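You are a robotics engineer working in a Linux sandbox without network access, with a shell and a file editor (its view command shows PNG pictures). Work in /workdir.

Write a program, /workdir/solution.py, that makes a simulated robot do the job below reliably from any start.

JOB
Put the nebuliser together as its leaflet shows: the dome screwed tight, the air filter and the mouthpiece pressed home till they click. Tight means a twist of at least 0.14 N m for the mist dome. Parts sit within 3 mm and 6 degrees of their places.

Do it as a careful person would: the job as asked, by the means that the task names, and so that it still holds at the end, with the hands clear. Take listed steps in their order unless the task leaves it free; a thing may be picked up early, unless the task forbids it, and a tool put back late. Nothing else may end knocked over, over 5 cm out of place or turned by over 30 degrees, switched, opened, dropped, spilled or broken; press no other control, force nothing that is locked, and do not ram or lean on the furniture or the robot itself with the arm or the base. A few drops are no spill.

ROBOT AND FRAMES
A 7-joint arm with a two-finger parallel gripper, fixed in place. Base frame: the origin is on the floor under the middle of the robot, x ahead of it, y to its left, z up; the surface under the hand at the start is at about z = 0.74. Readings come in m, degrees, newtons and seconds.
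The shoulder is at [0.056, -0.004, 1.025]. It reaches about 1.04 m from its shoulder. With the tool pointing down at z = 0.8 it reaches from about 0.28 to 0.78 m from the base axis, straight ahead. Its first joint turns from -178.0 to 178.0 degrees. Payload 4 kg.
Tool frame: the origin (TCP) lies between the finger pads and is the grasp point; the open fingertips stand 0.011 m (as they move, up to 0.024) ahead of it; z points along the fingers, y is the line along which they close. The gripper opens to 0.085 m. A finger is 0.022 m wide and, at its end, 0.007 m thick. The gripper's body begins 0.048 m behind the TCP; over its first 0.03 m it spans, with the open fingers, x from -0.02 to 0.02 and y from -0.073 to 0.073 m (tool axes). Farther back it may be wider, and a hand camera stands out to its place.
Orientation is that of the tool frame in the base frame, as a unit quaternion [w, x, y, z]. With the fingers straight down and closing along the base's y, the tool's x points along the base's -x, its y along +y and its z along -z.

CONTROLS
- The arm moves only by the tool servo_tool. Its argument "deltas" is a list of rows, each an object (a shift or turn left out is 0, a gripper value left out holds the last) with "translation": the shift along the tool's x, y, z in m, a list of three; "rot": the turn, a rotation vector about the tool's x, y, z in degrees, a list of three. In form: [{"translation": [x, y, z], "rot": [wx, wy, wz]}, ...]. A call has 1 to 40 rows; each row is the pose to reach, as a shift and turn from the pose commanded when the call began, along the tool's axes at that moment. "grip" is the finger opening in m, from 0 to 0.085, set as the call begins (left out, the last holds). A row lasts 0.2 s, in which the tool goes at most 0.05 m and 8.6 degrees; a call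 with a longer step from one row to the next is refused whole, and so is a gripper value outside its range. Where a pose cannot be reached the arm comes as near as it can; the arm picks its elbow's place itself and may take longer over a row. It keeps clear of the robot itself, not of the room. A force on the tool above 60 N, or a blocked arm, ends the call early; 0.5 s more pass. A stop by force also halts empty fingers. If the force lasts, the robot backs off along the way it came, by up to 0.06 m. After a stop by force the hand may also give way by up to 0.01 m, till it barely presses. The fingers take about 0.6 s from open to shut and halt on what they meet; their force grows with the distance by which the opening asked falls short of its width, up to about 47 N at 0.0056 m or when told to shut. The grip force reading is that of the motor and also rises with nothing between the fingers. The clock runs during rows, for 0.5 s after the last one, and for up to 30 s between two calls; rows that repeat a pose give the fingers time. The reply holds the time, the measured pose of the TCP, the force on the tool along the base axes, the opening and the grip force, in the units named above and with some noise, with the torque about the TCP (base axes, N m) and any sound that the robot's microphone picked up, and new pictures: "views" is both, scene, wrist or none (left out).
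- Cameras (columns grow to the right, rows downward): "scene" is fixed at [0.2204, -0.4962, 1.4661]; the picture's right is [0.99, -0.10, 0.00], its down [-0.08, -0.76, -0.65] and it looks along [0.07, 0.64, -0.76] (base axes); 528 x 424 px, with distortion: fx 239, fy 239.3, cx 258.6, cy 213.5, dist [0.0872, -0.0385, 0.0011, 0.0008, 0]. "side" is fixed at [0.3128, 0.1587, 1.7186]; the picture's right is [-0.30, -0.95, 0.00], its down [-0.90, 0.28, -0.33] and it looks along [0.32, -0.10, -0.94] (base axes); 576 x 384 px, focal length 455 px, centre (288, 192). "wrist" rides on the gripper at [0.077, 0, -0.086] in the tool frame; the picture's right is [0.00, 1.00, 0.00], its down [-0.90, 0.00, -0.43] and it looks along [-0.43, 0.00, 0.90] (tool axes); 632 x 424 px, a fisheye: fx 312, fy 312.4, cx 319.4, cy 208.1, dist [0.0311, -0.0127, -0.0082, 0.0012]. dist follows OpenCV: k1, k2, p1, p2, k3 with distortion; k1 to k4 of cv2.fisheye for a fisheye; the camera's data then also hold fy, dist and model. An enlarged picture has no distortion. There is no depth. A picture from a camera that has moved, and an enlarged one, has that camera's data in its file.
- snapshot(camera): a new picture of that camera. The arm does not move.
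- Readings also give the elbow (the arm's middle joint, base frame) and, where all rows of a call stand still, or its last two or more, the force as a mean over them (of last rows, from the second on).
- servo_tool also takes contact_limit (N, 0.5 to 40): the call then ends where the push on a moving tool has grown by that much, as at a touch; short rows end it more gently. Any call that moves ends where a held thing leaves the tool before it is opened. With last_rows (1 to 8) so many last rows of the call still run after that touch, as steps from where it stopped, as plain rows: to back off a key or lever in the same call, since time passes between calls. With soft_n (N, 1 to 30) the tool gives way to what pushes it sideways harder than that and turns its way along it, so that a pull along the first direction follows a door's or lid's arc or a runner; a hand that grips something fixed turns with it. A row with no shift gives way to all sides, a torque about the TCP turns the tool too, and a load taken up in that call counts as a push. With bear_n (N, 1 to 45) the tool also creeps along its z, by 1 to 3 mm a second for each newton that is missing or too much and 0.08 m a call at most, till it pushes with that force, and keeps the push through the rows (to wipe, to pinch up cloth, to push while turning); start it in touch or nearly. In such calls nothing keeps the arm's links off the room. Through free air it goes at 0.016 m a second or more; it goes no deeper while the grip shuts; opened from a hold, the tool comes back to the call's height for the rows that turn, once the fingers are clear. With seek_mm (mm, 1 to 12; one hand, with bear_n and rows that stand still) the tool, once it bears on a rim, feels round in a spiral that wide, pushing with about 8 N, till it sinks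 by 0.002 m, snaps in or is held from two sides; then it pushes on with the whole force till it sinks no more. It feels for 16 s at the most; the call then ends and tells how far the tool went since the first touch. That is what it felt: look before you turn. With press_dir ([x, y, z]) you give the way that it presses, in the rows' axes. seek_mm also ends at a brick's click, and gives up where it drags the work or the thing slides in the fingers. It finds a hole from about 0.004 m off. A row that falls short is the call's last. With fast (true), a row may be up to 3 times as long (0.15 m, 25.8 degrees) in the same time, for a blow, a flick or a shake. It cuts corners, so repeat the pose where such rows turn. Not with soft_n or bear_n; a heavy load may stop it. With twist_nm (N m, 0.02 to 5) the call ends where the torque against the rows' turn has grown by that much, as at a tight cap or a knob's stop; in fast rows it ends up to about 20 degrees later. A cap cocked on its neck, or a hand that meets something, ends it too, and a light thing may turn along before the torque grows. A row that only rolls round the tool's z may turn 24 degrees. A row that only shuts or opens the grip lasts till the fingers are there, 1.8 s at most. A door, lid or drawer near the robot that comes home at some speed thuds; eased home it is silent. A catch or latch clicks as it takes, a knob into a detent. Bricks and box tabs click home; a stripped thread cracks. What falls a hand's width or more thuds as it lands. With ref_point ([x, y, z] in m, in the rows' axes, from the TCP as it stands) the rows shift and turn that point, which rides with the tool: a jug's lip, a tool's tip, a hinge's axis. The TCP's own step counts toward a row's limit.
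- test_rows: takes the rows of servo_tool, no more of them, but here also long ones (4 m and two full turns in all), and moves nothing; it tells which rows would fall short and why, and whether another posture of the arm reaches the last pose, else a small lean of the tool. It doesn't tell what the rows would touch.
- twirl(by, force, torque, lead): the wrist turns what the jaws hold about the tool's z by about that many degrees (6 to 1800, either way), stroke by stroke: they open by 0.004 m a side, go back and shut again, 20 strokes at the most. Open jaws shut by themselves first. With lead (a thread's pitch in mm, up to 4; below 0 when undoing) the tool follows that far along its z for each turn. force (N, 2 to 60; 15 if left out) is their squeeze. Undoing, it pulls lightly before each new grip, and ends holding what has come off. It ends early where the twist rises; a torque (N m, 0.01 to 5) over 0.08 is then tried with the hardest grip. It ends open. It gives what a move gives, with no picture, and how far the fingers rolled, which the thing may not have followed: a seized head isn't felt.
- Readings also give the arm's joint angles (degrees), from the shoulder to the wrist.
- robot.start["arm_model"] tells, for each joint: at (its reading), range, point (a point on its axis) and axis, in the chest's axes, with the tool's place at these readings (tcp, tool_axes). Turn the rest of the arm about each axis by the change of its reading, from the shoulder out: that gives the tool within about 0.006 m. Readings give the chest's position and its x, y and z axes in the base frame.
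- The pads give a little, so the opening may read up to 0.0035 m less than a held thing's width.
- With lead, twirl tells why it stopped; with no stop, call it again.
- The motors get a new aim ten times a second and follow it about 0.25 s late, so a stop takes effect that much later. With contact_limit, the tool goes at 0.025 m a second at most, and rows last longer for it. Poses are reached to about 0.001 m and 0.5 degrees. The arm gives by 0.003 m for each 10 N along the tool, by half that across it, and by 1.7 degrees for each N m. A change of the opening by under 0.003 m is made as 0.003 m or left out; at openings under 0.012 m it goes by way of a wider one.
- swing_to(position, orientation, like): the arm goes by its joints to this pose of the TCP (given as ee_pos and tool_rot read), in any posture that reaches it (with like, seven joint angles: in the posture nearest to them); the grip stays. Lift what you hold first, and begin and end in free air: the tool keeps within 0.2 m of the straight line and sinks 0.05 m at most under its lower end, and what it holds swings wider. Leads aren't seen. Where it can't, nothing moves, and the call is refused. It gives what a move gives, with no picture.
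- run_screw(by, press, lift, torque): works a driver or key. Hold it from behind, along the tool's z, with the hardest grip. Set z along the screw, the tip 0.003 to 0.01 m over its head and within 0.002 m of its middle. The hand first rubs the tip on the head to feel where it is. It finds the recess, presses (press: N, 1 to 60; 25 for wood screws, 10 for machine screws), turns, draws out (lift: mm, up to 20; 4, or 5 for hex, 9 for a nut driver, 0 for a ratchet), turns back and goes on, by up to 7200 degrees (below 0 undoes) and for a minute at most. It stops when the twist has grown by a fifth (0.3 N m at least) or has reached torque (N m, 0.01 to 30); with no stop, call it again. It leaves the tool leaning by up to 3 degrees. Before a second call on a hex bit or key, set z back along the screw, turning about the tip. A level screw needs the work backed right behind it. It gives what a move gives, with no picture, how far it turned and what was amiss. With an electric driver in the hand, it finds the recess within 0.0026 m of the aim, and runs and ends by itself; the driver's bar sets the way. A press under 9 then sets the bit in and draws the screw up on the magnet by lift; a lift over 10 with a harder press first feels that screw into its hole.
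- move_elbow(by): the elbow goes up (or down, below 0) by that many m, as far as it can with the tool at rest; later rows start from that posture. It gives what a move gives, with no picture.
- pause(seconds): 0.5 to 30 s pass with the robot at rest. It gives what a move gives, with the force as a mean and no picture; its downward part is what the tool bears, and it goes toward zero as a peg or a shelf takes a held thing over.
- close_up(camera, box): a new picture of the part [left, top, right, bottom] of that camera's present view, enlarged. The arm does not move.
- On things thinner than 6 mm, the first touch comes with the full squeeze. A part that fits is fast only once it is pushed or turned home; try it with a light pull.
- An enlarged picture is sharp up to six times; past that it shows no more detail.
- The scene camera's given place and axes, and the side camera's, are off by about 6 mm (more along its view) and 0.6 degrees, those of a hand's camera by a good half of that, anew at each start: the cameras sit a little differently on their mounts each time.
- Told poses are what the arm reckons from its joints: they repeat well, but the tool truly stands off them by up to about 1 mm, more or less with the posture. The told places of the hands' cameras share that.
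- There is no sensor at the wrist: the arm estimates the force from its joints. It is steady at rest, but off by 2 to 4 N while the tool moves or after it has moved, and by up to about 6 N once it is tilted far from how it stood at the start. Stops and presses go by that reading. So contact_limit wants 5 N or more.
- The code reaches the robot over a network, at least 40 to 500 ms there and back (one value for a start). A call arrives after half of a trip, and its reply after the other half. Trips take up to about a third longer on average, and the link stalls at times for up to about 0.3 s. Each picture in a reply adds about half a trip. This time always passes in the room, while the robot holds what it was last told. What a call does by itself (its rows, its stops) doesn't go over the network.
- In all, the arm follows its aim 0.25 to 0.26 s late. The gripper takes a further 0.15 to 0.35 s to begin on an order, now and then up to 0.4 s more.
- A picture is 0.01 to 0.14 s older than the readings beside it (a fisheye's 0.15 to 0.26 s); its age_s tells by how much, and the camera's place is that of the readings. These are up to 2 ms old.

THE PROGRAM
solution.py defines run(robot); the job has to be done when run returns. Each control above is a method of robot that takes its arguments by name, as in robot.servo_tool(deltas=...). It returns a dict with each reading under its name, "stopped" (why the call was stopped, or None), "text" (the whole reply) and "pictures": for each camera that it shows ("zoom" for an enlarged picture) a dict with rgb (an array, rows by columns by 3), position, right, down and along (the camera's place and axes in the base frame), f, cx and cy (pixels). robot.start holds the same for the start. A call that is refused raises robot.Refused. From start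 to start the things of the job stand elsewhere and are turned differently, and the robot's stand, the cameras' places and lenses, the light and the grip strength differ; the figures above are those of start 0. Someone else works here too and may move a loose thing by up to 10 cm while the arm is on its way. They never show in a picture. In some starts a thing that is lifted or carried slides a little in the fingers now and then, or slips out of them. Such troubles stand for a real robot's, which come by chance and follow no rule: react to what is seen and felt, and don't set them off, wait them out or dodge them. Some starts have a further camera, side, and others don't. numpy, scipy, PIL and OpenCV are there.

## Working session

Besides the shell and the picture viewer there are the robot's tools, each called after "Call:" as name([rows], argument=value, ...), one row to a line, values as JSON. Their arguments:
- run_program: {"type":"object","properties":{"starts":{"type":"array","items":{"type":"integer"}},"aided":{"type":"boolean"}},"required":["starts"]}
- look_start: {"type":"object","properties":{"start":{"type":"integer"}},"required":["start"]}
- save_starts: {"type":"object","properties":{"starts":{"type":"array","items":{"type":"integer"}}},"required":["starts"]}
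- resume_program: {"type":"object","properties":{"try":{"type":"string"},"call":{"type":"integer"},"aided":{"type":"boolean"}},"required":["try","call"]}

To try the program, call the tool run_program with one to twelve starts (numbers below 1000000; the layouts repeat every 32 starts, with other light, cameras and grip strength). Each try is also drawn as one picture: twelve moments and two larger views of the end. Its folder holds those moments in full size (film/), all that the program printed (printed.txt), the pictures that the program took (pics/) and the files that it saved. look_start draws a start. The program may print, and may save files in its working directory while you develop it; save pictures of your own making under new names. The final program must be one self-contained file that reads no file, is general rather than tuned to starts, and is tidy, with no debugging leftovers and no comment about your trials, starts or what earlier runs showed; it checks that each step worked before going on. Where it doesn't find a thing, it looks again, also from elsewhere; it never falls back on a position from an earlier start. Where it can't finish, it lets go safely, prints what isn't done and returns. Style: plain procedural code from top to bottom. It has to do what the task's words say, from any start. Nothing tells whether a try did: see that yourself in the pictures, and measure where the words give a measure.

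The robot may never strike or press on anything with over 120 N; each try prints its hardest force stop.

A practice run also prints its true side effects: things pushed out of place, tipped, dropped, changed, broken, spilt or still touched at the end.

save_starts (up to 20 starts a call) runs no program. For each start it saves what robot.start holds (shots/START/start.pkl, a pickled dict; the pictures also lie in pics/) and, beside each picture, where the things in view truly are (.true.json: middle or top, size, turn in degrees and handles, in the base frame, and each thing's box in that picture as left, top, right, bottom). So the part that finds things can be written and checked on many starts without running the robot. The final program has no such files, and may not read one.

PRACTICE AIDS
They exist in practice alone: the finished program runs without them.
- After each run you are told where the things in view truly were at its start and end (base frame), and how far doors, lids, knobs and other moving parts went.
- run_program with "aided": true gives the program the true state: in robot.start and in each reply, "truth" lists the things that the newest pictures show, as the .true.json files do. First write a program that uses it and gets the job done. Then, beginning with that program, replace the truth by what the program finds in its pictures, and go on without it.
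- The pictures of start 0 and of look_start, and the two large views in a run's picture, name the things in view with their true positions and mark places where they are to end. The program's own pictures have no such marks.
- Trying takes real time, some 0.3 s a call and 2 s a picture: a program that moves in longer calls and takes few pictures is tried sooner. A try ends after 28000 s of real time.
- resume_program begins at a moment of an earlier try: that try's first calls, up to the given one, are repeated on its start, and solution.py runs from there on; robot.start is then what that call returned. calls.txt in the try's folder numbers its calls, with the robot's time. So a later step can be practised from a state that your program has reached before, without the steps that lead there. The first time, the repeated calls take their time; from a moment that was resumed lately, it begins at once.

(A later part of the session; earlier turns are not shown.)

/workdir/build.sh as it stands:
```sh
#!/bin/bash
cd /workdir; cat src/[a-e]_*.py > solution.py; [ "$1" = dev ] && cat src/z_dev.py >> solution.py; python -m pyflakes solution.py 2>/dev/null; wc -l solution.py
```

```bash
cd /workdir && ./build.sh && wc -l solution.py && cat src/c_plan.py
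```

```text
1611 solution.py
1611 solution.py


# ---------------------------------------------------------------- planning

SHOULDER = np.array([0.057, 0, 1.025])
DOWN = np.diag([1.0, -1, -1, 1])
CELL = 2 * MM
MAP_CORNER = np.array([0.1, -0.8])
MAP_SIZE = (500, 750)
GAPS = (8 * MM, 4 * MM)


def end_to_end(degrees):
    """The hold across both ends of the mouthpiece, closing along this tangent of its bend."""
    frame = bend(degrees) @ turn(Y * 90) @ turn(Z * 90)
    hull = place(inverse(frame), SHAPES["mouthpiece"]["hull"])
    ends = hull[[hull[:, 1].argmin(), hull[:, 1].argmax()]]
    return frame @ shift(ends.mean(0)), -5, 5, np.ptp(ends[:, 1]) / MM, 180, 4 + abs(degrees - 23.5) / 10


# Where the pads may close: a frame, the stretch of its z axis and the width there (mm),
# the step of the turns round that axis, and a cost. Only a part's first hold bears a press.
HOLDS = {
    "air filter": [(np.eye(4), 14, 27, 27.2, 15, 0), (np.eye(4), 0, 14, 19.6, 15, 2)],
    "medicine cup": [(np.eye(4), 28, 40, 42, 15, 0)],
    "mist baffle": [(np.eye(4), 9, 27, 12.8, 15, 0), (np.eye(4), 7, 9, 44, 15, 3)],
    "mist dome": [(np.eye(4), 0, 51, 58.6, 15, 0), (np.eye(4), 65, 81, 19.2, 15, 2)],
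    "mouthpiece": [(np.eye(4), 0, 20, 25.8, 15, 0), (bend(47), 0, 24, 24.6, 15, 0.5),
                   *[end_to_end(23.5 + degrees) for degrees in (-14, -7, 0, 7, 14)]],
}
NECK = (turn(Z * 90), 20, 32, 23, 180, 0)


def solid(boxes, step):
    """Points on the faces of boxes."""
    faces = []
    for low, high in boxes:
        points = grid(*[span(a, b, step) for a, b in zip(low, high)])
        faces.append(points[(np.isclose(points, low) | np.isclose(points, high)).any(1)])
    return np.concatenate(faces)


BODY = np.concatenate([solid([[(-20, -70, -90), (20, 70, -48)], [(56, -21, -107), (98, 21, -65)],
                              [(30, -46, -175), (72, 46, -135)]], 14),
                       *[ring(41 if z > -135 else 47, z, 15) for z in span(-64, -360, 16)]]) * MM


def fingers(width, gap):
    """Points on the fingers as they close by gap a side onto a width, all but the last cell of the map."""
    boxes = finger_boxes(width + 2 * CELL)
    boxes[:4, 1, 1] += gap - CELL
    boxes[4:, 0, 1] -= gap - CELL
    return np.r_[solid(boxes[[0, 4]], 5.5 * MM), solid(np.delete(boxes, [0, 4], 0), 9 * MM)]


def cells(points):
    index = ((points[..., :2] - MAP_CORNER) / CELL).astype(int)
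    return index[..., 0].clip(0, MAP_SIZE[0] - 1), index[..., 1].clip(0, MAP_SIZE[1] - 1)


def map_heights(without=None):
    """Height maps of all known things, grown by margins (mm). Beyond the surveyed part of
    the table everything counts as tall."""
    heights = np.full(MAP_SIZE, TABLE + 0.27, np.float32)
    (x0, x1), (y0, y1) = cells(np.array([(0, -0.7), (1.04, 0.52)]))
    heights[x0:x1, y0:y1] = TABLE
    for name, pose in world["poses"].items():
        if name != without:
            points = place(pose, SHAPES[name]["hull"])
            np.maximum.at(heights, cells(points), points[:, 2])
    world["heights"] = {margin: cv2.dilate(heights, disc(margin + 1)) for margin in (2, 6, 12, 26)}


def clearance(tools, points, margin):
    """For each tool pose, the least height of its points over the map."""
    lowest = [np.zeros(0)]
    for start in range(0, len(tools), 200):
        placed = place(tools[start:start + 200], points)
        lowest.append((placed[..., 2] - world["heights"][margin][cells(placed)]).min(1))
    return np.concatenate(lowest)


def tightness(tools, width, back):
    """For open fingers going in to each pose from so far back: 0 with room to spare,
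    1 with little room, 2 with none."""
    levels = np.full(len(tools), 2)
    chosen = np.arange(len(tools))
    for level, finger_margin, body_margin in ((1, 2, 6), (0, 6, 12)):
        for points, margin, over in ((fingers(width, GAPS[level]), finger_margin, 1.5 * MM),
                                     (BODY, body_margin, body_margin * MM)):
            for share in (0, 0.5, 1):
                chosen = chosen[clearance(tools[chosen], points - Z * share * back, margin) > over]
        levels[chosen] = level
    return levels


def arm_at(tools):
    """Wrist and elbow for tool poses, with the elbow as high as it goes."""
    wrist = tools[..., :3, 3] - 0.3095 * tools[..., :3, 2]
    reach = wrist - SHOULDER
    length = np.linalg.norm(reach, axis=-1, keepdims=True)
    cosine = np.clip((0.3143 ** 2 + length ** 2 - 0.4208 ** 2) / (2 * 0.3143 * length), -1, 1)
    under = np.cross(unit(np.cross(Z, reach)), unit(reach))
    return wrist, wrist - 0.3143 * (unit(reach) * cosine + under * np.sqrt(1 - cosine ** 2))


def awkwardness(tools):
    """How near the arm comes to the ends of its joints; 10 and more is too near, or too low."""
    wrist, elbow = arm_at(tools)
    length, side = np.linalg.norm(wrist - SHOULDER, axis=-1), unit(np.cross(Z, wrist - SHOULDER))
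    hinge, bent = np.cross(wrist - elbow, tools[..., :3, 2]), angle(wrist - elbow, tools[..., :3, 2])
    strains = np.array([(length - 0.62) / 0.105, (0.36 - length) / 0.11, (bent - 85) / 27, (35 - bent) / 25,
                        (angle(hinge, side) - 60) / 70, (angle(hinge, -tools[..., :3, 1]) - 40) / 120,
                        (28 - angle(elbow - SHOULDER, Z)) / 29])
    forearm = np.array([wrist + share * (elbow - wrist) + aside * side
                        for share in (0.2, 0.35, 0.5) for aside in (-0.04, 0, 0.04)])
    low = (forearm[..., 2] < world["heights"][26][cells(forearm)] + 0.06).any(0)
    return (np.maximum(strains, 0) ** 2).sum(0) + 10 * (strains > 1).sum(0) + 10 * low


def tilt_of(tools):
    return angle(tools[..., :3, 2], -Z)


def load_of(name, grasp):
    return place(inverse(grasp), SHAPES[name]["hull"][::5])


def way_back(name, grasp, width):
    """How far back from a grasp the fingertips are clear of the whole part."""
    return max(fingertips(width) - load_of(name, grasp)[:, 2].min() + 20 * MM, 45 * MM)


def raised(tools, opening, load=np.zeros((0, 3))):
    """The tool poses, lifted so that the hand passes well over everything, and the load
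    does even if it slides down."""
    tools = np.array(tools)
    lift = 22 * MM - clearance(tools, np.r_[BODY, solid(finger_boxes(opening), 20 * MM)], 26)
    if len(load):
        lift = np.maximum(lift, 34 * MM - clearance(tools, load, 26))
    tools[:, 2, 3] += np.maximum(lift, 0)
    return tools


def route(start, end, opening, load=np.zeros((0, 3))):
    """Tool poses from start to end: straight up, over all that stands between, straight down."""
    ends = []
    for tool in (start, end):
        lean = turn_onto(-Z, tool[:3, 2])
        ends.append(np.r_[tool[:3, 3], turn_of(lean), turn_of(inverse(lean) @ tool @ DOWN)[2]])
    options = []
    for winding in (-360, 0, 360):
        change = ends[1] - ends[0] + np.eye(7)[6] * winding
        steps = max(np.linalg.norm(change[:3]) / 0.025, np.linalg.norm(change[3:]) / 6, 1)
        tools = np.array([shift(between[:3]) @ turn(between[3:6]) @ turn(Z * between[6]) @ DOWN
                          for between in ends[0] + np.outer(span(0, 1, 1 / steps), change)])
        options.append((-awkwardness(tools).max() - steps / 20, tools))
    tools = raised(best_first(options)[0][1], opening, load)
    heights = tools[:, 2, 3]
    tools[:, 2, 3] = np.minimum(np.maximum.accumulate(heights), np.maximum.accumulate(heights[::-1])[::-1])
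    return np.array([start, tools[0], *tools, tools[-1], end])


def grasps(name, pose, aim, hold):
    """The ways of taking a part by one hold that suit both its pose and the aim, as (cost, grasp)."""
    frame, low, high, width, spin_step, hold_cost = hold
    tip = fingertips(width * MM)
    corners = np.concatenate([grid(*box.T) for box in finger_boxes(width * MM + 2 * GAPS[0])])
    corners += Z * (tip - corners[:, 2].max())
    spots = grid(span(-20, 20, 2), [0], span(-36, 16, 1.5)) * MM + Z * tip
    stretch = np.outer(span(low, high, 1) - (low + high) / 2, Z) * MM
    middle = frame @ shift(Z * MM * (low + high) / 2)
    spins = np.array([middle @ turn(Z * spin) for spin in range(0, 360, spin_step)])
    found = []
    for lean, centred in [(lean, centred) for lean in range(-180, 180, 5) for centred in spins @ turn(Y * lean) @ DOWN]:
        ends = np.array([pose, aim["poses"][0]]) @ centred
        tilts = tilt_of(ends)
        if tilts[0] > 70 or tilts[1] > aim["steepest"] or abs(ends[0, 2, 1]) > 0.5 or awkwardness(ends[0]) > 10:
            continue
        line = place(DOWN @ turn(Y * -lean), stretch) + spots[:, None] - Z * tip
        on_pad = (np.abs(line[..., 0]) < 9.6 * MM) & (np.abs(line[..., 2] + 18.5 * MM) < 17 * MM)
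        cover = on_pad.sum(1) / min(len(stretch), 22)
        off_centre = (line[..., 0] * on_pad).sum(1) / np.maximum(on_pad.sum(1), 1) / (8 * MM)
        costs = (hold_cost + 3 * np.maximum(1 - cover, 0) + off_centre ** 2 + ((tilts / 55) ** 2).sum()
                 + 8 * ends[0, 2, 1] ** 2 + ((spots[:, 2] - tip + 14 * MM) / (40 * MM)) ** 2)
        hull = place(inverse(centred), SHAPES[name]["hull"][::2])
        fits = (cover > 0.35) & (hull[:, 2].min() + spots[:, 2] > -44 * MM)
        for end, floor in zip(ends, (TABLE, aim["floor"])):
            fits &= place(end, corners)[:, 2].min() - spots @ end[2, :3] > floor + 2 * MM
        chosen = np.flatnonzero(fits)
        x, _, z = (hull[np.abs(hull[:, 1]) > (width / 2 + 0.4) * MM, None] + spots[chosen]).T
        struck = (np.abs(x) < 13 * MM) & (z < tip + 1.5 * MM) | (np.abs(x) < 22 * MM) & (z < tip - 38 * MM)
        chosen = chosen[~struck.any(1)]
        chosen = chosen[np.argsort(costs[chosen])]
        _, firsts = np.unique(spots[chosen] // (4 * MM), axis=0, return_index=True)
        found += [(costs[index], centred @ shift(-spots[index])) for index in chosen[np.sort(firsts)[:5]]]
    return sorted(found, key=lambda option: option[0])[:1200]


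def placings(name, aim, options, width):
    """For (cost, grasp) options, the best pairs with the aim's poses, as (cost, grasp, pose, gap)."""
    tools = aim["poses"] @ np.array([grasp for _, grasp in options])[:, None]
    strain = awkwardness(tools) + awkwardness(shift(Z * 0.05) @ tools)
    costs = np.array([cost for cost, _ in options])[:, None] + aim["costs"] + strain / 2
    order = np.argsort(costs, axis=None)
    order = order[strain.flat[order] < 10][:2000]
    back = max(way_back(name, grasp, width) for _, grasp in options)
    found = []
    for start in range(0, len(order), 200):
        rows, columns = np.unravel_index(order[start:start + 200], costs.shape)
        for row, column, level in zip(rows, columns, tightness(tools[rows, columns], width, back)):
            if level < 2:
                found.append((costs[row, column] + level, options[row][1], aim["poses"][column], GAPS[level]))
        if len(found) > 100:
            break
    return sorted(found, key=lambda item: item[0])


def moves(name, pose, aim):
    """Ways to bring a part from its pose to the aim, best first, as (cost, pose, grasp, width, end pose).
    A round part that stands can be laid down toward any side."""
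    laid_down = SHAPES[name]["round"] and abs(pose[2, 2]) > 0.95 > abs(aim["poses"][0, 2, 2])
    found = []
    for pose in [pose @ turn(Z * spin) for spin in range(0, 360, 20 if laid_down else 360)]:
        for hold in aim["holds"]:
            width = hold[3] * MM
            options = grasps(name, pose, aim, hold)
            if not options:
                continue
            tools = pose @ np.array([grasp for _, grasp in options])
            back = max(way_back(name, grasp, width) for _, grasp in options)
            strain = awkwardness(tools) + awkwardness(tools @ shift(-Z * back))
            levels = np.full(len(tools), 2)
            levels[strain < 10] = tightness(tools[strain < 10], width, back)
            options = [(cost + effort / 2 + 1.5 * level, grasp)
                       for (cost, grasp), effort, level in zip(options, strain, levels) if level < 2]
            if options:
                options = sorted(options, key=lambda option: option[0])[:150]
                found += [(cost, pose, grasp, width, end)
                          for cost, grasp, end, _ in placings(name, aim, options, width)]
    return sorted(found, key=lambda item: item[0])


def exposure(start, ends):
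    """The lengths of straight carries, weighted by how easily a fall would end over the table's edge."""
    way = cells(start[:2] + (ends - start[:2])[:, None] * span(0, 1, 0.07)[:, None])
    drop = world["heights"][26][way] - TABLE + 0.06
    return (0.05 + np.exp(-world["inland"][way] / drop).mean(1)) * np.linalg.norm(ends - start[:2], axis=1)


def alike(name, pose, other):
    axes = [2] if SHAPES[name]["round"] else [0, 2]
    return (np.linalg.norm(middle_of(name, pose) - middle_of(name, other)) < 0.05
            and angle(pose[:3, axes].T, other[:3, axes].T).max() < 50)


def table_aim(name, up):
    """The aim of putting a part on a bare place of the table with this side up, on its way to its seat."""
    thing = SHAPES[name]
    bare = (world["plain"] & (world["heights"][2] < TABLE + MM)).astype(np.uint8)
    room = cv2.distanceTransform(bare, cv2.DIST_L2, 5) * CELL
    spots = grid(span(0.35, 0.75, 0.01), span(-0.4, 0.4, 0.01))
    needed = np.linalg.norm(place(resting(thing, up, 0, Z, TABLE), thing["hull"])[:, :2], axis=1).max() + 0.012
    spots = spots[(room[cells(spots)] > needed) & (np.abs(np.linalg.norm(spots, axis=1) - 0.59) < 0.14)]
    start = middle_of(name, world["poses"][name]) if name in world["poses"] else world["tool"][:3, 3]
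    drawbacks = (40 * np.maximum(needed + 0.05 - room[cells(spots)], 0)
                 + 25 * (exposure(start, spots) + exposure(seat_of(name)[:3, 3], spots)))
    poses, costs, taken = [], [], np.zeros((0, 2))
    for drawback, spot in sorted(zip(drawbacks, spots), key=lambda item: item[0]):
        if len(taken) == 10 or (np.linalg.norm(taken - spot, axis=1) < 0.06).any():
            continue
        taken = np.r_[taken, [spot]]
        for heading in range(0, 360, 15):
            pose = resting(thing, up, heading, spot, TABLE)
            # The next grasp is easiest if a part lies across the arm's reach, or stands as on its seat.
            radial = abs(pose[:2, 2] @ unit(spot))
            turned = 0 if thing["round"] else pose[2, 2] * angle(pose[:3, 0], seat_of(name)[:3, 0])
            stuck = sum(alike(name, pose, other) for other in world["dead ends"])
            poses.append(pose)
            costs.append(drawback + 8 * radial ** 2 + max(turned, 0) / 90 + 6 * stuck)
    return {"poses": np.array(poses), "costs": np.array(costs), "holds": HOLDS[name], "floor": TABLE,
            "steepest": 75, "home": False}


def viewpoints(spot, taken):
    """Tool poses from which to look closely at a spot, best first, apart from the views taken."""
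    sight = leaning(-13)
    tools, sights, costs = [], [], []
    for heading, lean, roll, distance in grid(range(0, 360, 45), (0, 15, 30, 45), (-70, 0, 70), (0.24, 0.32)):
        tool = (turn_onto(X, spot * (1, 1, 0)) @ turn(Z * heading) @ turn(Y * lean)
                @ turn(Z * (roll - heading)) @ DOWN)
        sights.append(tool[:3, :3] @ sight)
        tools.append(shift(spot - place(tool, MOUNT[:3, 3] + distance * sight)) @ tool)
        costs.append(distance * 10 + (angle(sights[-1], -Z) / 30) ** 2 + abs(roll) / 200)
    tools, sights = np.array(tools), np.array(sights)
    rays = spot - sights[:, None] * span(0.04, 0.2, 0.01)[:, None]
    costs += awkwardness(tools) + 3 * (rays[..., 2] < world["heights"][12][cells(rays)]).any(1)
    costs += 20 * (raised(tools, 0.085)[:, 2, 3] > tools[:, 2, 3])
    for view in taken:
        costs += np.maximum(30 - angle(sights, spot - camera(view)[:3, 3]), 0) / 4
    return tools[np.argsort(costs)[:12]]
```

```bash
cd /workdir && cat src/a_shapes.py
```

```text
"""Assemble the nebuliser: air filter, medicine cup, mist baffle, mist dome, mouthpiece.

Things are found by fitting their outlines to close-ups of the hand camera. Grasps and
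paths are chosen against a height map of all that was found. Poses are 4 x 4 matrices in
the base frame; shapes are written in mm, all else is in m and degrees.
"""
import cv2
import numpy as np
from scipy.spatial.transform import Rotation

MM = 0.001
X, Y, Z = np.eye(3)


# ---------------------------------------------------------------- geometry

def shift(vector):
    pose = np.eye(4)
    pose[:3, 3] = vector
    return pose


def turn(rotation_vector):
    pose = np.eye(4)
    pose[:3, :3] = Rotation.from_rotvec(rotation_vector, degrees=True).as_matrix()
    return pose


def turn_of(pose):
    return Rotation.from_matrix(pose[..., :3, :3]).as_rotvec(degrees=True)


def place(pose, points):
    """The points under a pose, or under each of a stack of poses."""
    if pose.ndim == 2:
        return points @ pose[:3, :3].T + pose[:3, 3]
    return points @ pose[:, :3, :3].transpose(0, 2, 1) + pose[:, None, :3, 3]


def unit(vectors):
    return vectors / (np.linalg.norm(vectors, axis=-1, keepdims=True) + 1e-12)


def angle(a, b):
    return np.degrees(np.arccos(np.clip((unit(a) * unit(b)).sum(-1), -1, 1)))


def turn_onto(a, b):
    """The smallest turn that takes direction a to direction b."""
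    return turn(unit(np.cross(a, b) + 1e-9 * Y) * angle(a, b))


def span(low, high, step):
    return np.linspace(low, high, int(np.ceil(abs(high - low) / step)) + 1)


def grid(*axes):
    return np.stack(np.meshgrid(*axes, indexing="ij"), -1).reshape(-1, len(axes))


inverse = np.linalg.inv


# ---------------------------------------------------------------- shapes

def lathe(profile, colours, rims, frame=np.eye(4)):
    """A turned piece: (radius, height) points, a colour letter for each stretch between
    them, and the points that show as a rim."""
    piece = {"cones": [], "edges": [], "skin": [], "paint": []}
    for (r0, z0), (r1, z1), colour in zip(profile, profile[1:], colours):
        piece["cones"].append((frame, np.array([r0, z0, r1, z1]) * MM))
        count = int(np.hypot(r1 - r0, z1 - z0) / 3) + 1
        for share in (np.arange(count) + 0.5) / count:
            points = place(frame, ring(r0 + (r1 - r0) * share, z0 + (z1 - z0) * share, 3)[1:] * MM)
            piece["skin"] += list(points)
            piece["paint"] += [colour] * len(points)
    for index in rims:
        points = place(frame, ring(*profile[index], 1.5) * MM)
        piece["edges"] += list(zip(points, points[1:]))
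    return piece


def ring(radius, height, step):
    around = span(0, 2 * np.pi, step / max(radius, step))
    return np.c_[radius * np.cos(around), radius * np.sin(around), height + 0 * around]


def lines(corners, step=2):
    """Sharp edges that run from corner to corner."""
    corners = np.array(corners, float)
    edges = []
    for a, b in zip(corners, corners[1:]):
        points = (a + (b - a) * span(0, 1, step / np.linalg.norm(b - a))[:, None]) * MM
        edges += list(zip(points, points[1:]))
    return {"edges": edges}


def rectangle(x0, x1, y0, y1, height):
    return [(x0, y0, height), (x1, y0, height), (x1, y1, height), (x0, y1, height), (x0, y0, height)]


def patch(points, colour):
    return {"skin": list(points * MM), "paint": [colour] * len(points)}


def shape(*pieces, **facts):
    def gather(key):
        return [item for piece in pieces for item in piece.get(key, [])]

    edges = np.array(gather("edges"))
    skin = np.array(gather("skin")).reshape(-1, 3)
    hull = np.r_[skin, edges[:, 0]]
    return dict(facts, edge=edges.mean(1), tangent=unit(edges[:, 1] - edges[:, 0]), skin=skin, hull=hull,
                paint=np.array(gather("paint")), middle=(hull.min(0) + hull.max(0)) / 2,
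                size=np.linalg.norm(np.ptp(hull, axis=0)) / 2,
                frames=np.array([frame for frame, _ in gather("cones")]).reshape(-1, 4, 4),
                cones=np.array([cone for _, cone in gather("cones")]).reshape(-1, 4))


def leaning(polar, heading=0):
    """A direction so many degrees off the z axis."""
    return (turn(Z * heading) @ turn(Y * polar))[:3, 2]


def bend(degrees):
    """The frame on the mouthpiece's centre line so far round its bend."""
    return shift(np.array([0, -13.7, 28.15]) * MM) @ turn(X * degrees) @ shift(Y * 13.7 * MM)


def casing_outline():
    corners = [ring(16, 70, 2.1)[quarter * 12:quarter * 12 + 13] + (79 * x, 49 * y, 0)
               for quarter, (x, y) in enumerate([(1, 1), (-1, 1), (-1, -1), (1, -1)])]
    return np.concatenate(corners + [corners[0][:1]])


def on_board(points):
    """Points of the leaflet's page, which leans back from its foot."""
    return place(turn(X * 60), np.array(points, float)) + (0, 0, 4)


COLLAR = np.array([-40, 5, 0]) * MM
PORT = np.array([58, 26, 0]) * MM
CASING = np.array([[(-96, -56, 0), (96, 56, 70)], [(-86, -66, 0), (86, 66, 70)]]) * MM

SHAPES = {
    "nebuliser": shape(
        lines(casing_outline()), lines(rectangle(27, 77, -47, -17, 70)),
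        lathe([(26, 70), (26, 82), (22.3, 82), (22.3, 60)], "---", [1, 2], shift(COLLAR)),
        lathe([(10.5, 70)], "", [0], shift(PORT)),
        patch(grid(span(-84, 84, 3), span(-63, 63, 3), [70]), "-"),
        patch(grid(span(-93, 93, 3), span(-54, 54, 3), [70]), "-"),
        patch(casing_outline() * (1, 1, 0), "-"),
        rests=[Z], round=False),
    "leaflet": shape(
        lines(on_board(rectangle(-210, 210, 0, 297, 0)), 6),
        patch(on_board(grid(span(-210, 210, 3), span(0, 297, 4), [0])), "-"),
        patch(grid(span(-210, 210, 3), span(150, 200, 3), [262]), "-"), patch(np.zeros((1, 3)), "-"),
        rests=[Z], round=False),
    "peg": shape(
        lines(rectangle(-35, 35, -35, 35, 12)),
        lathe([(8.4, 12), (8.4, 23), (7.9, 23.7), (0, 24)], "ooo", [0, 2]),
        patch(grid(span(-34, 34, 3), span(-34, 34, 3), [12]), "o"), patch(np.zeros((1, 3)), "-"),
        rests=[Z], round=False),
    "air filter": shape(
        lathe([(0, 0), (8.6, 0), (9.8, 1.2), (9.8, 14), (13.6, 14), (13.6, 26.3), (12.8, 27.7), (0, 28)],
              "---bbbb", [1, 4, 6]),
        rests=[Z, X, leaning(75.6), -Z], round=True),
    "medicine cup": shape(
        lathe([(0, 0), (14.8, 0), (20.6, 26), (25, 26), (25, 28), (21, 28), (21, 40), (18.3, 40),
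               (12.5, 2), (0, 2)], "-ggggggg-", [1, 3, 4, 6, 7]),
        rests=[Z, leaning(68.6), -Z], round=True),
    "mist baffle": shape(
        lathe([(0, 0), (16, 0), (18.6, 7), (22, 7), (22, 9), (15, 9), (11, 9), (6.4, 9), (6.4, 26.8),
               (5.8, 27.9), (0, 28.3)], "yyyyy-yyyy", [1, 3, 4, 5, 6, 9]),
        rests=[Z, leaning(130)], round=True),
    "mist dome": shape(
        lathe([(26.2, 16), (26.2, 0), (29.4, 0), (29.4, 16), (29, 16), (29, 51.5), (26.2, 51.5), (13.5, 65),
               (9.6, 65), (9.6, 80.5), (8.4, 82), (0, 82)], "bbb--------", [1, 2, 3, 5, 6, 7, 8, 10]),
        rests=[Z, X], round=True),
    "mouthpiece": shape(
        lathe([(0, 17), (9.7, 17), (9.7, 0), (12.9, 0), (12.9, 20), (11.5, 20), (11.5, 29.5)],
              "--wwww", [2, 3, 4]),
        *[lathe([(11.5, -2.6), (11.5, 2.6)], "w", [], bend(degrees)) for degrees in (11.75, 23.5, 35.25)],
        lathe([(11.5, -1.4), (11.5, 21), (12.6, 21), (12.6, 24.4), (8.5, 24.4), (8.5, 8), (0, 8)],
              "wwww--", [2, 3, 4], bend(47)),
        rests=[Z, leaning(96), leaning(96, 180)], round=False),
}


def fingertips(opening):
    """How far the fingertips stand ahead of the TCP."""
    return np.sqrt(0.05715 ** 2 - (opening / 2 - 0.006) ** 2) - 0.03367


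def finger_boxes(opening):
    """Both fingers as boxes (lower and upper corner) in the tool frame."""
    boxes = np.array([[(-11, 0, -37.5), (11, 8, 0)], [(-13, 6, -30), (13, 15, -18)],
                      [(-14, 6, -40), (14, 23, -30)], [(-20, 1, -58), (20, 31, -40)]]) * MM
    boxes = boxes + (0, opening / 2, fingertips(opening))
    return np.r_[boxes, np.sort(boxes * (1, -1, 1), axis=1)]


def pad_edges(opening):
    """The edges of the finger pads that the hand camera sees."""
    pieces = []
    for side in (1, -1):
        edges = [[(11, 1.53, -36), (11, 1.53, -6)], [(11, 6.57, -36), (11, 6.57, -6)],
                 [(11, 1.8, -37.36), (11, 6.3, -37.36)], [(9.57, 0.5, -1.43), (9.57, 6, -1.43)],
                 [(-11, 0, -36), (-11, 0, -6)], [(-10, 0, -37.36), (10, 0, -37.36)]]
        for edge in edges:
            corners = np.add(edge, (0, opening / 2 / MM, fingertips(opening) / MM))
            pieces.append(lines(corners * (1, side, 1), 1))
    return shape(*pieces)
```

```bash
cd /workdir && cat src/b_vision.py
```

```text
# ---------------------------------------------------------------- vision

MOUNT = shift((0.077, 0, -0.0857)) @ turn(Y * -25.5) @ turn(Z * 90)
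HUES = {"b": (-0.48, 0.39), "g": (-0.45, -0.23), "y": (0.26, -0.85), "o": (0.24, -0.31), "w": (0, 0.01)}

TABLE = 0.74

world = {}


def make_view(picture, tool_place, opening):
    """A close-up with its edge slopes and the pose of the tool when it was taken."""
    told = np.c_[picture["right"], picture["down"], picture["along"]]
    tool = shift(tool_place)
    tool[:3, :3] = Rotation.from_matrix(told @ MOUNT[:3, :3].T).as_matrix()
    return softened({"light": np.log(picture["rgb"].astype(np.float32) + 8), "tool": tool, "opening": opening,
                     "f": picture["f"], "centre": np.array([picture["cx"], picture["cy"]])}, 1)


def softened(view, blur):
    light = cv2.GaussianBlur(view["light"], (0, 0), blur)
    return dict(view, light=light, du=cv2.Sobel(light, -1, 1, 0, scale=blur / 8),
                dv=cv2.Sobel(light, -1, 0, 1, scale=blur / 8))


def camera(view):
    return view["tool"] @ world["mount"]


def project(view, points):
    seen = place(inverse(camera(view)), points)
    return seen[:, :2] / np.maximum(seen[:, 2:], 1e-3) * view["f"] + view["centre"]


def disc(size):
    return cv2.getStructuringElement(cv2.MORPH_ELLIPSE, (size, size))


def sample(image, pixels):
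    pixels = pixels.astype(np.float32)
    return cv2.remap(image, pixels[..., 0], pixels[..., 1], cv2.INTER_LINEAR)


def hidden(thing, points, eye):
    """Which points of a shape the shape itself hides from the eye (in its own frame)."""
    frames = inverse(thing["frames"])
    x, y, z = place(frames, points).T
    dx, dy, dz = (unit(eye - points) @ frames[:, :3, :3].transpose(0, 2, 1)).T
    r0, z0, r1, z1 = thing["cones"].T
    flare = (r1 - r0) / (z1 - z0 + 1e-6)
    radius, growth = r0 + flare * (z - z0), flare * dz
    a, b, c = dx * dx + dy * dy - growth ** 2, x * dx + y * dy - radius * growth, x * x + y * y - radius ** 2
    root = np.sqrt(np.maximum(b * b - a * c, 0))
    covered = np.zeros(len(points), bool)
    for distance in ((root - b) / a, (-root - b) / a):
        share = (z + distance * dz - z0) / (z1 - z0 + 1e-6)
        covered |= ((root > 0) & (distance > 1.5 * MM) & (share > 0) & (share < 1)).any(1)
    return covered


def behind(boxes, frame, points, eye):
    """Which points these boxes, given in a frame, hide from the eye."""
    start = place(inverse(frame), points)[:, None, None]
    passes = np.sort((boxes - start) / (place(inverse(frame), eye) - start + 1e-9), axis=2)
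    return (np.maximum(passes[:, :, 0].max(2), 0) < passes[:, :, 1].min(2)).any(1)


def in_sight(view, thing, points):
    """Which points of a thing are in the picture and not behind a finger or another thing."""
    pixels = project(view, points)
    shown = (pixels > 2).all(1) & (pixels < np.array(view["light"].shape[1::-1]) - 3).all(1)
    if "shape" in view:
        return shown
    eye = camera(view)[:3, 3]
    shown &= ~behind(finger_boxes(view["opening"] + 2 * MM), view["tool"], points, eye)
    for name, pose in world["poses"].items():
        other = SHAPES[name]
        if other is thing or name == "leaflet" or not (np.abs(points - pose[:3, 3]) < 0.2).all(1).any():
            continue
        if name == "nebuliser":
            shown &= ~behind(CASING, pose, points, eye)
        shown &= ~hidden(other, place(inverse(pose), points), place(inverse(pose), eye))
    return shown


def outline(thing, pose, eye):
    """Points and directions of the rims and silhouettes that show from the eye."""
    eye = place(inverse(pose), eye)
    points, tangents = [thing["edge"]], [thing["tangent"]]
    for frame, (r0, z0, r1, z1) in zip(thing["frames"], thing["cones"]):
        if z1 - z0 < MM:
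            continue
        x, y, z = place(inverse(frame), eye)
        grazing = (r0 + (r1 - r0) * (z - z0) / (z1 - z0)) / np.hypot(x, y)
        if abs(grazing) < 1:
            count = int((z1 - z0) / 1.5 / MM) + 1
            for around in np.arctan2(y, x) + np.arccos(grazing) * np.array([1, -1]):
                a, b = place(frame, np.array([r0, r1])[:, None] * (np.cos(around), np.sin(around), 0)
                             + np.outer([z0, z1], Z))
                points.append(a + np.outer((np.arange(count) + 0.5) / count, b - a))
                tangents.append(np.tile(unit(b - a), (count, 1)))
    points, tangents = np.concatenate(points), np.concatenate(tangents)
    shown = ~hidden(thing, points, eye)
    return place(pose, points[shown]), tangents[shown] @ pose[:3, :3].T


def painted(thing, pose, eye):
    """Some points of known colour that show from the eye, and their colour letters."""
    chosen = np.flatnonzero(thing["paint"] != "-")
    chosen = chosen[::len(chosen) // 100 + 1]
    chosen = chosen[~hidden(thing, thing["skin"][chosen], place(inverse(pose), eye))]
    return place(pose, thing["skin"][chosen]), thing["paint"][chosen]


def likeness(light, colour):
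    """From 0 to 1, how near pixels are to a colour, with the table taken as grey."""
    light = light - world["grey"]
    hue = light[..., [0, 2]] - light[..., 1:2]
    wanted = np.array(HUES[colour], np.float32)
    depth = np.clip(hue @ wanted / (wanted @ wanted), 0.75, 2)
    miss = ((hue - depth[..., None] * wanted) ** 2).sum(-1)
    return np.exp(-miss / 0.04) * np.clip((light.max(-1) + 1.3) / 0.5, 0, 1)


def edge_strength(view, pixels, normals):
    """The picture's slope across each normal, where it runs that way, at rows of pixels."""
    du, dv = sample(view["du"], pixels), sample(view["dv"], pixels)
    nu, nv = normals[:, :1, None], normals[:, 1:, None]
    across = np.linalg.norm(du * nu + dv * nv, axis=2)
    return across, across > 2.5 * np.linalg.norm(du * nv - dv * nu, axis=2)


def nearest_edges(view, points, tangents, reach):
    """For outline points: the direction that moves each across its edge in the picture,
    how far that way the best edge lies, and how clear that edge is."""
    lens = camera(view)
    pixels = project(view, points)
    normals = unit(project(view, points + 0.1 * MM * tangents) - pixels)[:, ::-1] * (1, -1)
    pixel = np.median(place(inverse(lens), points)[:, 2]) / view["f"]
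    reach = max(reach / pixel, 1.5)
    steps = np.arange(-int(reach) - 1, int(reach) + 1.1, 0.5)
    slope, aligned = edge_strength(view, pixels[:, None] + normals[:, None] * steps[:, None], normals)
    before, here, after = slope[:, :-2], slope[:, 1:-1], slope[:, 2:]
    clear = (here >= before) & (here > after) & aligned[:, 1:-1] & (here > 0.008)
    clear = clear * here / (here + 0.02)
    best = np.arange(len(points)), (clear * np.exp(-(steps[1:-1] / reach) ** 2)).argmax(1)
    fine = 0.25 * (before - after) / np.minimum(before - 2 * here + after, -1e-9)
    ways = np.c_[normals, -(normals * (pixels - view["centre"])).sum(1) / view["f"]] @ lens[:3, :3].T
    return ways, (steps[1:-1][best[1]] + np.clip(fine[best], -0.5, 0.5)) * pixel, clear[best]


def votes_for(view, thing, pose, moves):
    """How well the outline lies on the picture's edges after each of these shifts."""
    points, tangents = (values[::3] for values in outline(thing, pose, camera(view)[:3, 3]))
    normals = unit(project(view, points + 0.1 * MM * tangents) - project(view, points))[:, ::-1] * (1, -1)
    pixels = project(view, (points[:, None] + moves).reshape(-1, 3)).reshape(len(points), -1, 2)
    slope, aligned = edge_strength(view, pixels, normals)
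    return (aligned * slope / (slope + 0.02)).mean(0)


def slide(view, thing, pose, reach):
    """The pose moved level to where its outline lies best."""
    steps = np.linspace(-reach, reach, 31)
    moves = grid(steps, steps, [0])
    votes = votes_for(view, thing, pose, moves).reshape(31, 31)
    return shift(moves[cv2.GaussianBlur(votes, (0, 0), 1).argmax()]) @ pose


def fit(views, thing, pose, slack, reach=3 * MM, floor=None, axes=np.eye(3), prior=None):
    """Fit a shape's pose to views. slack says how far it may shift (mm) and turn (degrees)
    from the prior along the axes; with floor its lowest point stays at that height."""
    prior = pose if prior is None else prior
    stiffness = np.kron(np.eye(2), axes.T) / np.r_[np.multiply(slack[:3], MM), np.radians(slack[3:])][:, None]
    for reach in np.geomspace(reach, 0.5 * MM, 6):
        pivot = place(pose, thing["middle"])
        rows, gaps, weights = [np.zeros((0, 6))], [[]], [[]]
        for view in views:
            points, tangents = outline(view.get("shape", thing), pose, camera(view)[:3, 3])
            shown = in_sight(view, thing, points)
            if shown.any():
                ways, gap, clear = nearest_edges(view, points[shown], tangents[shown], reach)
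                rows.append(np.c_[ways, np.cross(points[shown] - pivot, ways)])
                gaps.append(gap)
                weights.append(clear)
        rows, gaps, weights = map(np.concatenate, (rows, gaps, weights))
        ties = stiffness
        strain = stiffness @ np.r_[place(prior, thing["middle"]) - pivot,
                                   np.radians(turn_of(prior @ inverse(pose)))]
        if floor is not None:
            hull = place(pose, thing["hull"])
            foot = hull[hull[:, 2] < hull[:, 2].min() + 0.5 * MM].mean(0)
            ties = np.r_[ties, [np.r_[Z, np.cross(foot - pivot, Z)] / (0.2 * MM)]]
            strain = np.r_[strain, (floor - hull[:, 2].min()) / (0.2 * MM)]
        step = np.zeros(6)
        for softness in (1, 0.5, 0.3, 0.3):
            trust = weights / (1 + ((gaps - rows @ step) / (softness * reach)) ** 2) / (0.6 * MM) ** 2
            step = np.linalg.solve((rows.T * trust) @ rows + ties.T @ ties,
                                   (rows.T * trust) @ gaps + ties.T @ strain)
        pose = shift(pivot + step[:3]) @ turn(np.degrees(step[3:])) @ shift(-pivot) @ pose
    return pose


def agreement(view, thing, pose):
    """From 0 to 1, how well a view shows the shape in this pose, in outline and in colour."""
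    eye = camera(view)[:3, 3]
    points, tangents = outline(thing, pose, eye)
    shown = in_sight(view, thing, points)
    if shown.sum() < 20:
        return 0.0
    _, _, clear = nearest_edges(view, points[shown], tangents[shown], 0.4 * MM)
    score = np.minimum(clear * 2, 1).sum() / max(shown.sum(), 0.5 * len(points))
    points, colours = painted(thing, pose, eye)
    shown = in_sight(view, thing, points)
    if shown.any():
        light = sample(view["light"], project(view, points[shown])[None])[0]
        alike = np.concatenate([likeness(light[colours[shown] == colour], colour) for colour in set(colours)])
        score *= min((alike.sum() + 3) / (len(alike) + 3) / 0.6, 1)
    return float(score)


def resting(thing, up, heading, spot, floor):
    """The pose with the shape's direction up pointing upward and its middle over the spot."""
    pose = turn(Z * heading) @ turn_onto(up, Z)
    middle = place(pose, thing["middle"])
    return shift((*(spot[:2] - middle[:2]), floor - place(pose, thing["hull"])[:, 2].min())) @ pose


def settle(views, thing, pose, floor, reach=3 * MM):
    """Fit a thing that rests at this height."""
    standing = abs(pose[2, 2]) > 0.9999
    lean = 1e-4 if standing else 4 if thing["round"] else 15
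    return fit(views, thing, pose, (20, 20, 20, lean, lean, 30), reach, floor)


def plan_view(view, centre, count, cell, height):
    """The view as it falls on a level square of count x count cells, and where it does."""
    steps = (np.arange(count) - count // 2) * cell
    points = grid(centre[0] + steps, centre[1] + steps, [height])
    pixels = project(view, points).reshape(count, count, 2)
    blur = 0.4 * np.linalg.norm(pixels[count // 2 + 1, count // 2] - pixels[count // 2, count // 2])
    light = sample(cv2.GaussianBlur(view["light"], (0, 0), max(blur, 0.1)), pixels)
    return light, pixels


def uncovered(view, names):
    """A mask of the pixels that neither the fingers nor these things cover."""
    mask = np.zeros(view["light"].shape[:2], np.uint8)
    mask[4:-4, 4:-4] = 1
    solids = [place(view["tool"], grid(*box.T)) for box in finger_boxes(view["opening"])]
    for name in names:
        points = place(world["poses"][name], SHAPES[name]["hull"][::7])
        solids.append(np.r_[points, points * (1, 1, 0) + Z * TABLE])
    for points in solids:
        cv2.fillConvexPoly(mask, cv2.convexHull(project(view, points).clip(-9999, 9999).astype(np.int32)), 0)
    return mask


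def best_first(scored):
    return sorted(scored, key=lambda item: -item[0])


def guesses(view, name, ups, centre, radius, floor, covered):
    """Rough poses of a thing that rests within radius of centre with one of these sides up."""
    thing = SHAPES[name]
    cell = max(2 * MM, thing["size"] / 40)
    margin = int(1.6 * thing["size"] / cell) + 2
    count = 2 * int(radius / cell) + 1
    height = floor + thing["middle"][2]
    light, pixels = plan_view(view, centre, 2 * (count + 2 * margin) - 1, cell / 2, height)
    free = sample(uncovered(view, covered).astype(np.float32), pixels)
    dx, dy = (cv2.Sobel(light, -1, *order, scale=1 / 8) for order in ((0, 1), (1, 0)))
    maps = {}
    for sector in range(8):
        c, s = np.cos(sector * np.pi / 8), np.sin(sector * np.pi / 8)
        slope = np.maximum(np.linalg.norm(dy * c - dx * s, axis=2) - 2 * np.linalg.norm(dx * c + dy * s, axis=2), 0)
        maps[sector] = cv2.dilate((free * slope / (slope + 0.03)).astype(np.float32), np.ones((3, 3)))
    clutter = cv2.blur(np.mean(list(maps.values()), 0), (5, 5))
    maps = {sector: strength - clutter for sector, strength in maps.items()}
    maps.update({colour: 0.5 * free * likeness(light, colour) for colour in set(thing["paint"]) - {"-"}})
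    if "w" in maps:
        maps["w"] *= np.minimum(cv2.morphologyEx(light.mean(2), cv2.MORPH_TOPHAT, disc(31)) / 0.15, 1)
    maps = {key: cv2.blur(value.astype(np.float32), (3, 3))[::2, ::2].copy() for key, value in maps.items()}

    eye = camera(view)[:3, 3]

    def flatten(points):
        flat = eye[:2] + (points[:, :2] - eye[:2]) * (eye[2] - height) / (eye[2] - points[:, 2:])
        return (flat - centre[:2]) / cell

    peaks = []
    for up in ups:
        step = 360 if thing["round"] and abs(up[2]) > 0.99 else min(15, int(0.7 / thing["size"]))
        tried = []
        for heading in range(0, 360, step):
            pose = resting(thing, up, heading, centre, floor)
            points, tangents = (values[::2] for values in outline(thing, pose, eye))
            along = flatten(points + MM * tangents) - flatten(points)
            sectors = np.round(np.arctan2(along[:, 1], along[:, 0]) * 8 / np.pi).astype(int) % 8
            votes = np.zeros((count, count), np.float32)
            for points, keys in ((points, sectors), painted(thing, pose, eye)):
                cells = np.round(flatten(points)).astype(int).clip(-margin, margin) + margin
                for (i, j), key in zip(cells, keys):
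                    votes += maps[key][i:i + count, j:j + count] / np.float32(len(keys))
            offset = (np.array(np.unravel_index(votes.argmax(), votes.shape)) - count // 2) * cell
            tried.append((votes.max(), shift((*offset, 0)) @ pose))
        peaks += best_first(tried)[:3]
    return [slide(view, thing, pose, 3 * cell) for _, pose in best_first(peaks)[:14]]


def aligned_on(view, thing, pose):
    """The view, shifted by the little that the arm may be off, to show a thing at this pose."""
    seen = fit([view], thing, pose, (0.4, 0.4, 0.4, 1e-4, 1e-4, 1e-4), 2.5 * MM)
    return dict(view, tool=pose @ inverse(seen) @ view["tool"])


def score(views, name, pose):
    thing = SHAPES[name]
    return np.mean([agreement(aligned_on(view, thing, pose) if len(views) > 1 else view, thing, pose)
                    for view in views])


def search(views, name, centre, radius, floor):
    """Look for a thing at rest on a floor within radius of centre. Gives (score, pose), best first."""
    thing = SHAPES[name]
    covered = [other for other in ("leaflet", "nebuliser") if other in world["poses"] and other != name]
    found = []
    for view in views:
        for pose in guesses(view, name, thing["rests"], centre, radius, floor, covered if floor == TABLE else []):
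            pose = settle(views, thing, pose, floor, 4 * MM)
            found.append((score(views, name, pose), pose))
    found = best_first(found)
    poses = [settle(views, thing, pose, floor) for _, pose in found[:3]]
    return best_first(found + [(score(views, name, pose), pose) for pose in poses])


def search_askew(views, name, centre, top):
    """Look near centre for a part that leans any way, at any height up to top."""
    thing = SHAPES[name]
    ups = [leaning(polar, heading) for polar in range(0, 181, 15 if thing["round"] else 30)
           for heading in ([0] if thing["round"] else span(0, 360, 30 / (np.sin(np.radians(polar)) + 0.01))[1:])]
    found = []
    for view, other in zip(views, views[::-1]):
        eye, soft = camera(view)[:3, 3], softened(other, 2)
        for floor in TABLE + np.arange(0, top - TABLE + 0.015, 0.03):
            spot = eye + (centre - eye) * (floor + thing["middle"][2] - eye[2]) / (centre[2] - eye[2])
            for pose in guesses(view, name, ups, spot, 0.04, floor, []):
                depths = np.outer(span(-20, 20, 1) * MM, unit(place(pose, thing["middle"]) - eye))
                pose = shift(depths[votes_for(soft, thing, pose, depths).argmax()]) @ pose
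                pose = fit(views, thing, pose, (10, 10, 10, 15, 15, 15), 4 * MM)
                found.append((score(views, name, pose), pose))
    poses = [fit(views, thing, pose, (10, 10, 10, 15, 15, 15)) for _, pose in best_first(found)[:4]]
    return best_first([(score(views, name, pose), pose) for pose in poses])


def search_leaflet(view):
    """The leaflet stands at the back of the table and faces the robot. Gives (score, pose)."""
    leaflet = SHAPES["leaflet"]
    soft = softened(view, 3)
    moves = grid(span(0.55, 1.0, 0.006), span(-0.25, 0.25, 0.006), [TABLE])
    peaks = []
    for heading in span(-120, -60, 2.5):
        pose = shift((0.8, 0, 0)) @ turn(Z * heading)
        votes = votes_for(soft, leaflet, shift(Z * TABLE) @ pose, moves - (0.8, 0, TABLE))
        peaks.append((votes.max(), shift(moves[votes.argmax()]) @ turn(Z * heading)))
    pose = settle([view], leaflet, max(peaks, key=lambda peak: peak[0])[1], TABLE, 8 * MM)
    return max(peak[0] for peak in peaks), pose


def map_table(views):
    """Map the cells in which some view shows bare table, and how far each is from the table's edge."""
    points = grid(*[corner + (np.arange(count) + 0.5) * CELL for corner, count in zip(MAP_CORNER, MAP_SIZE)],
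                  [TABLE])
    plain = np.zeros(MAP_SIZE, np.uint8)
    for view in views:
        soft = softened(view, 2)
        smooth = np.hypot(soft["du"], soft["dv"]).max(2) < 0.03
        bare = smooth & (likeness(soft["light"], "w") > 0.4) & (uncovered(view, []) > 0)
        plain |= sample(bare.astype(np.float32), project(view, points).reshape(*MAP_SIZE, 2)) > 0.9
    patches = cv2.connectedComponents(plain, connectivity=4)[1]
    areas = np.bincount(patches.ravel(), plain.ravel())
    plain &= areas[patches] > areas.max() / 5
    table = cv2.fillConvexPoly(0 * plain, cv2.convexHull(cv2.findNonZero(plain)), 1)
    world.update(plain=plain > 0, inland=cv2.distanceTransform(table, cv2.DIST_L2, 5) * CELL)


def calibrate(views):
    """Find where the hand camera truly sits, from close-ups of the finger pads."""
    world["mount"] = MOUNT
    views = [dict(view, tool=np.eye(4), shape=pad_edges(view["opening"])) for view in views]
    moves = grid(span(-7, 7, 0.5), span(-7, 7, 0.5), span(-12, 12, 1)) @ MOUNT[:3, :3].T * MM
    votes = sum(votes_for(view, view["shape"], np.eye(4), moves) for view in views)
    error = fit(views, views[0]["shape"], shift(moves[votes.argmax()]), (9, 9, 9, 0.25, 0.25, 0.25), MM)
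    world["mount"] = inverse(error) @ MOUNT
```

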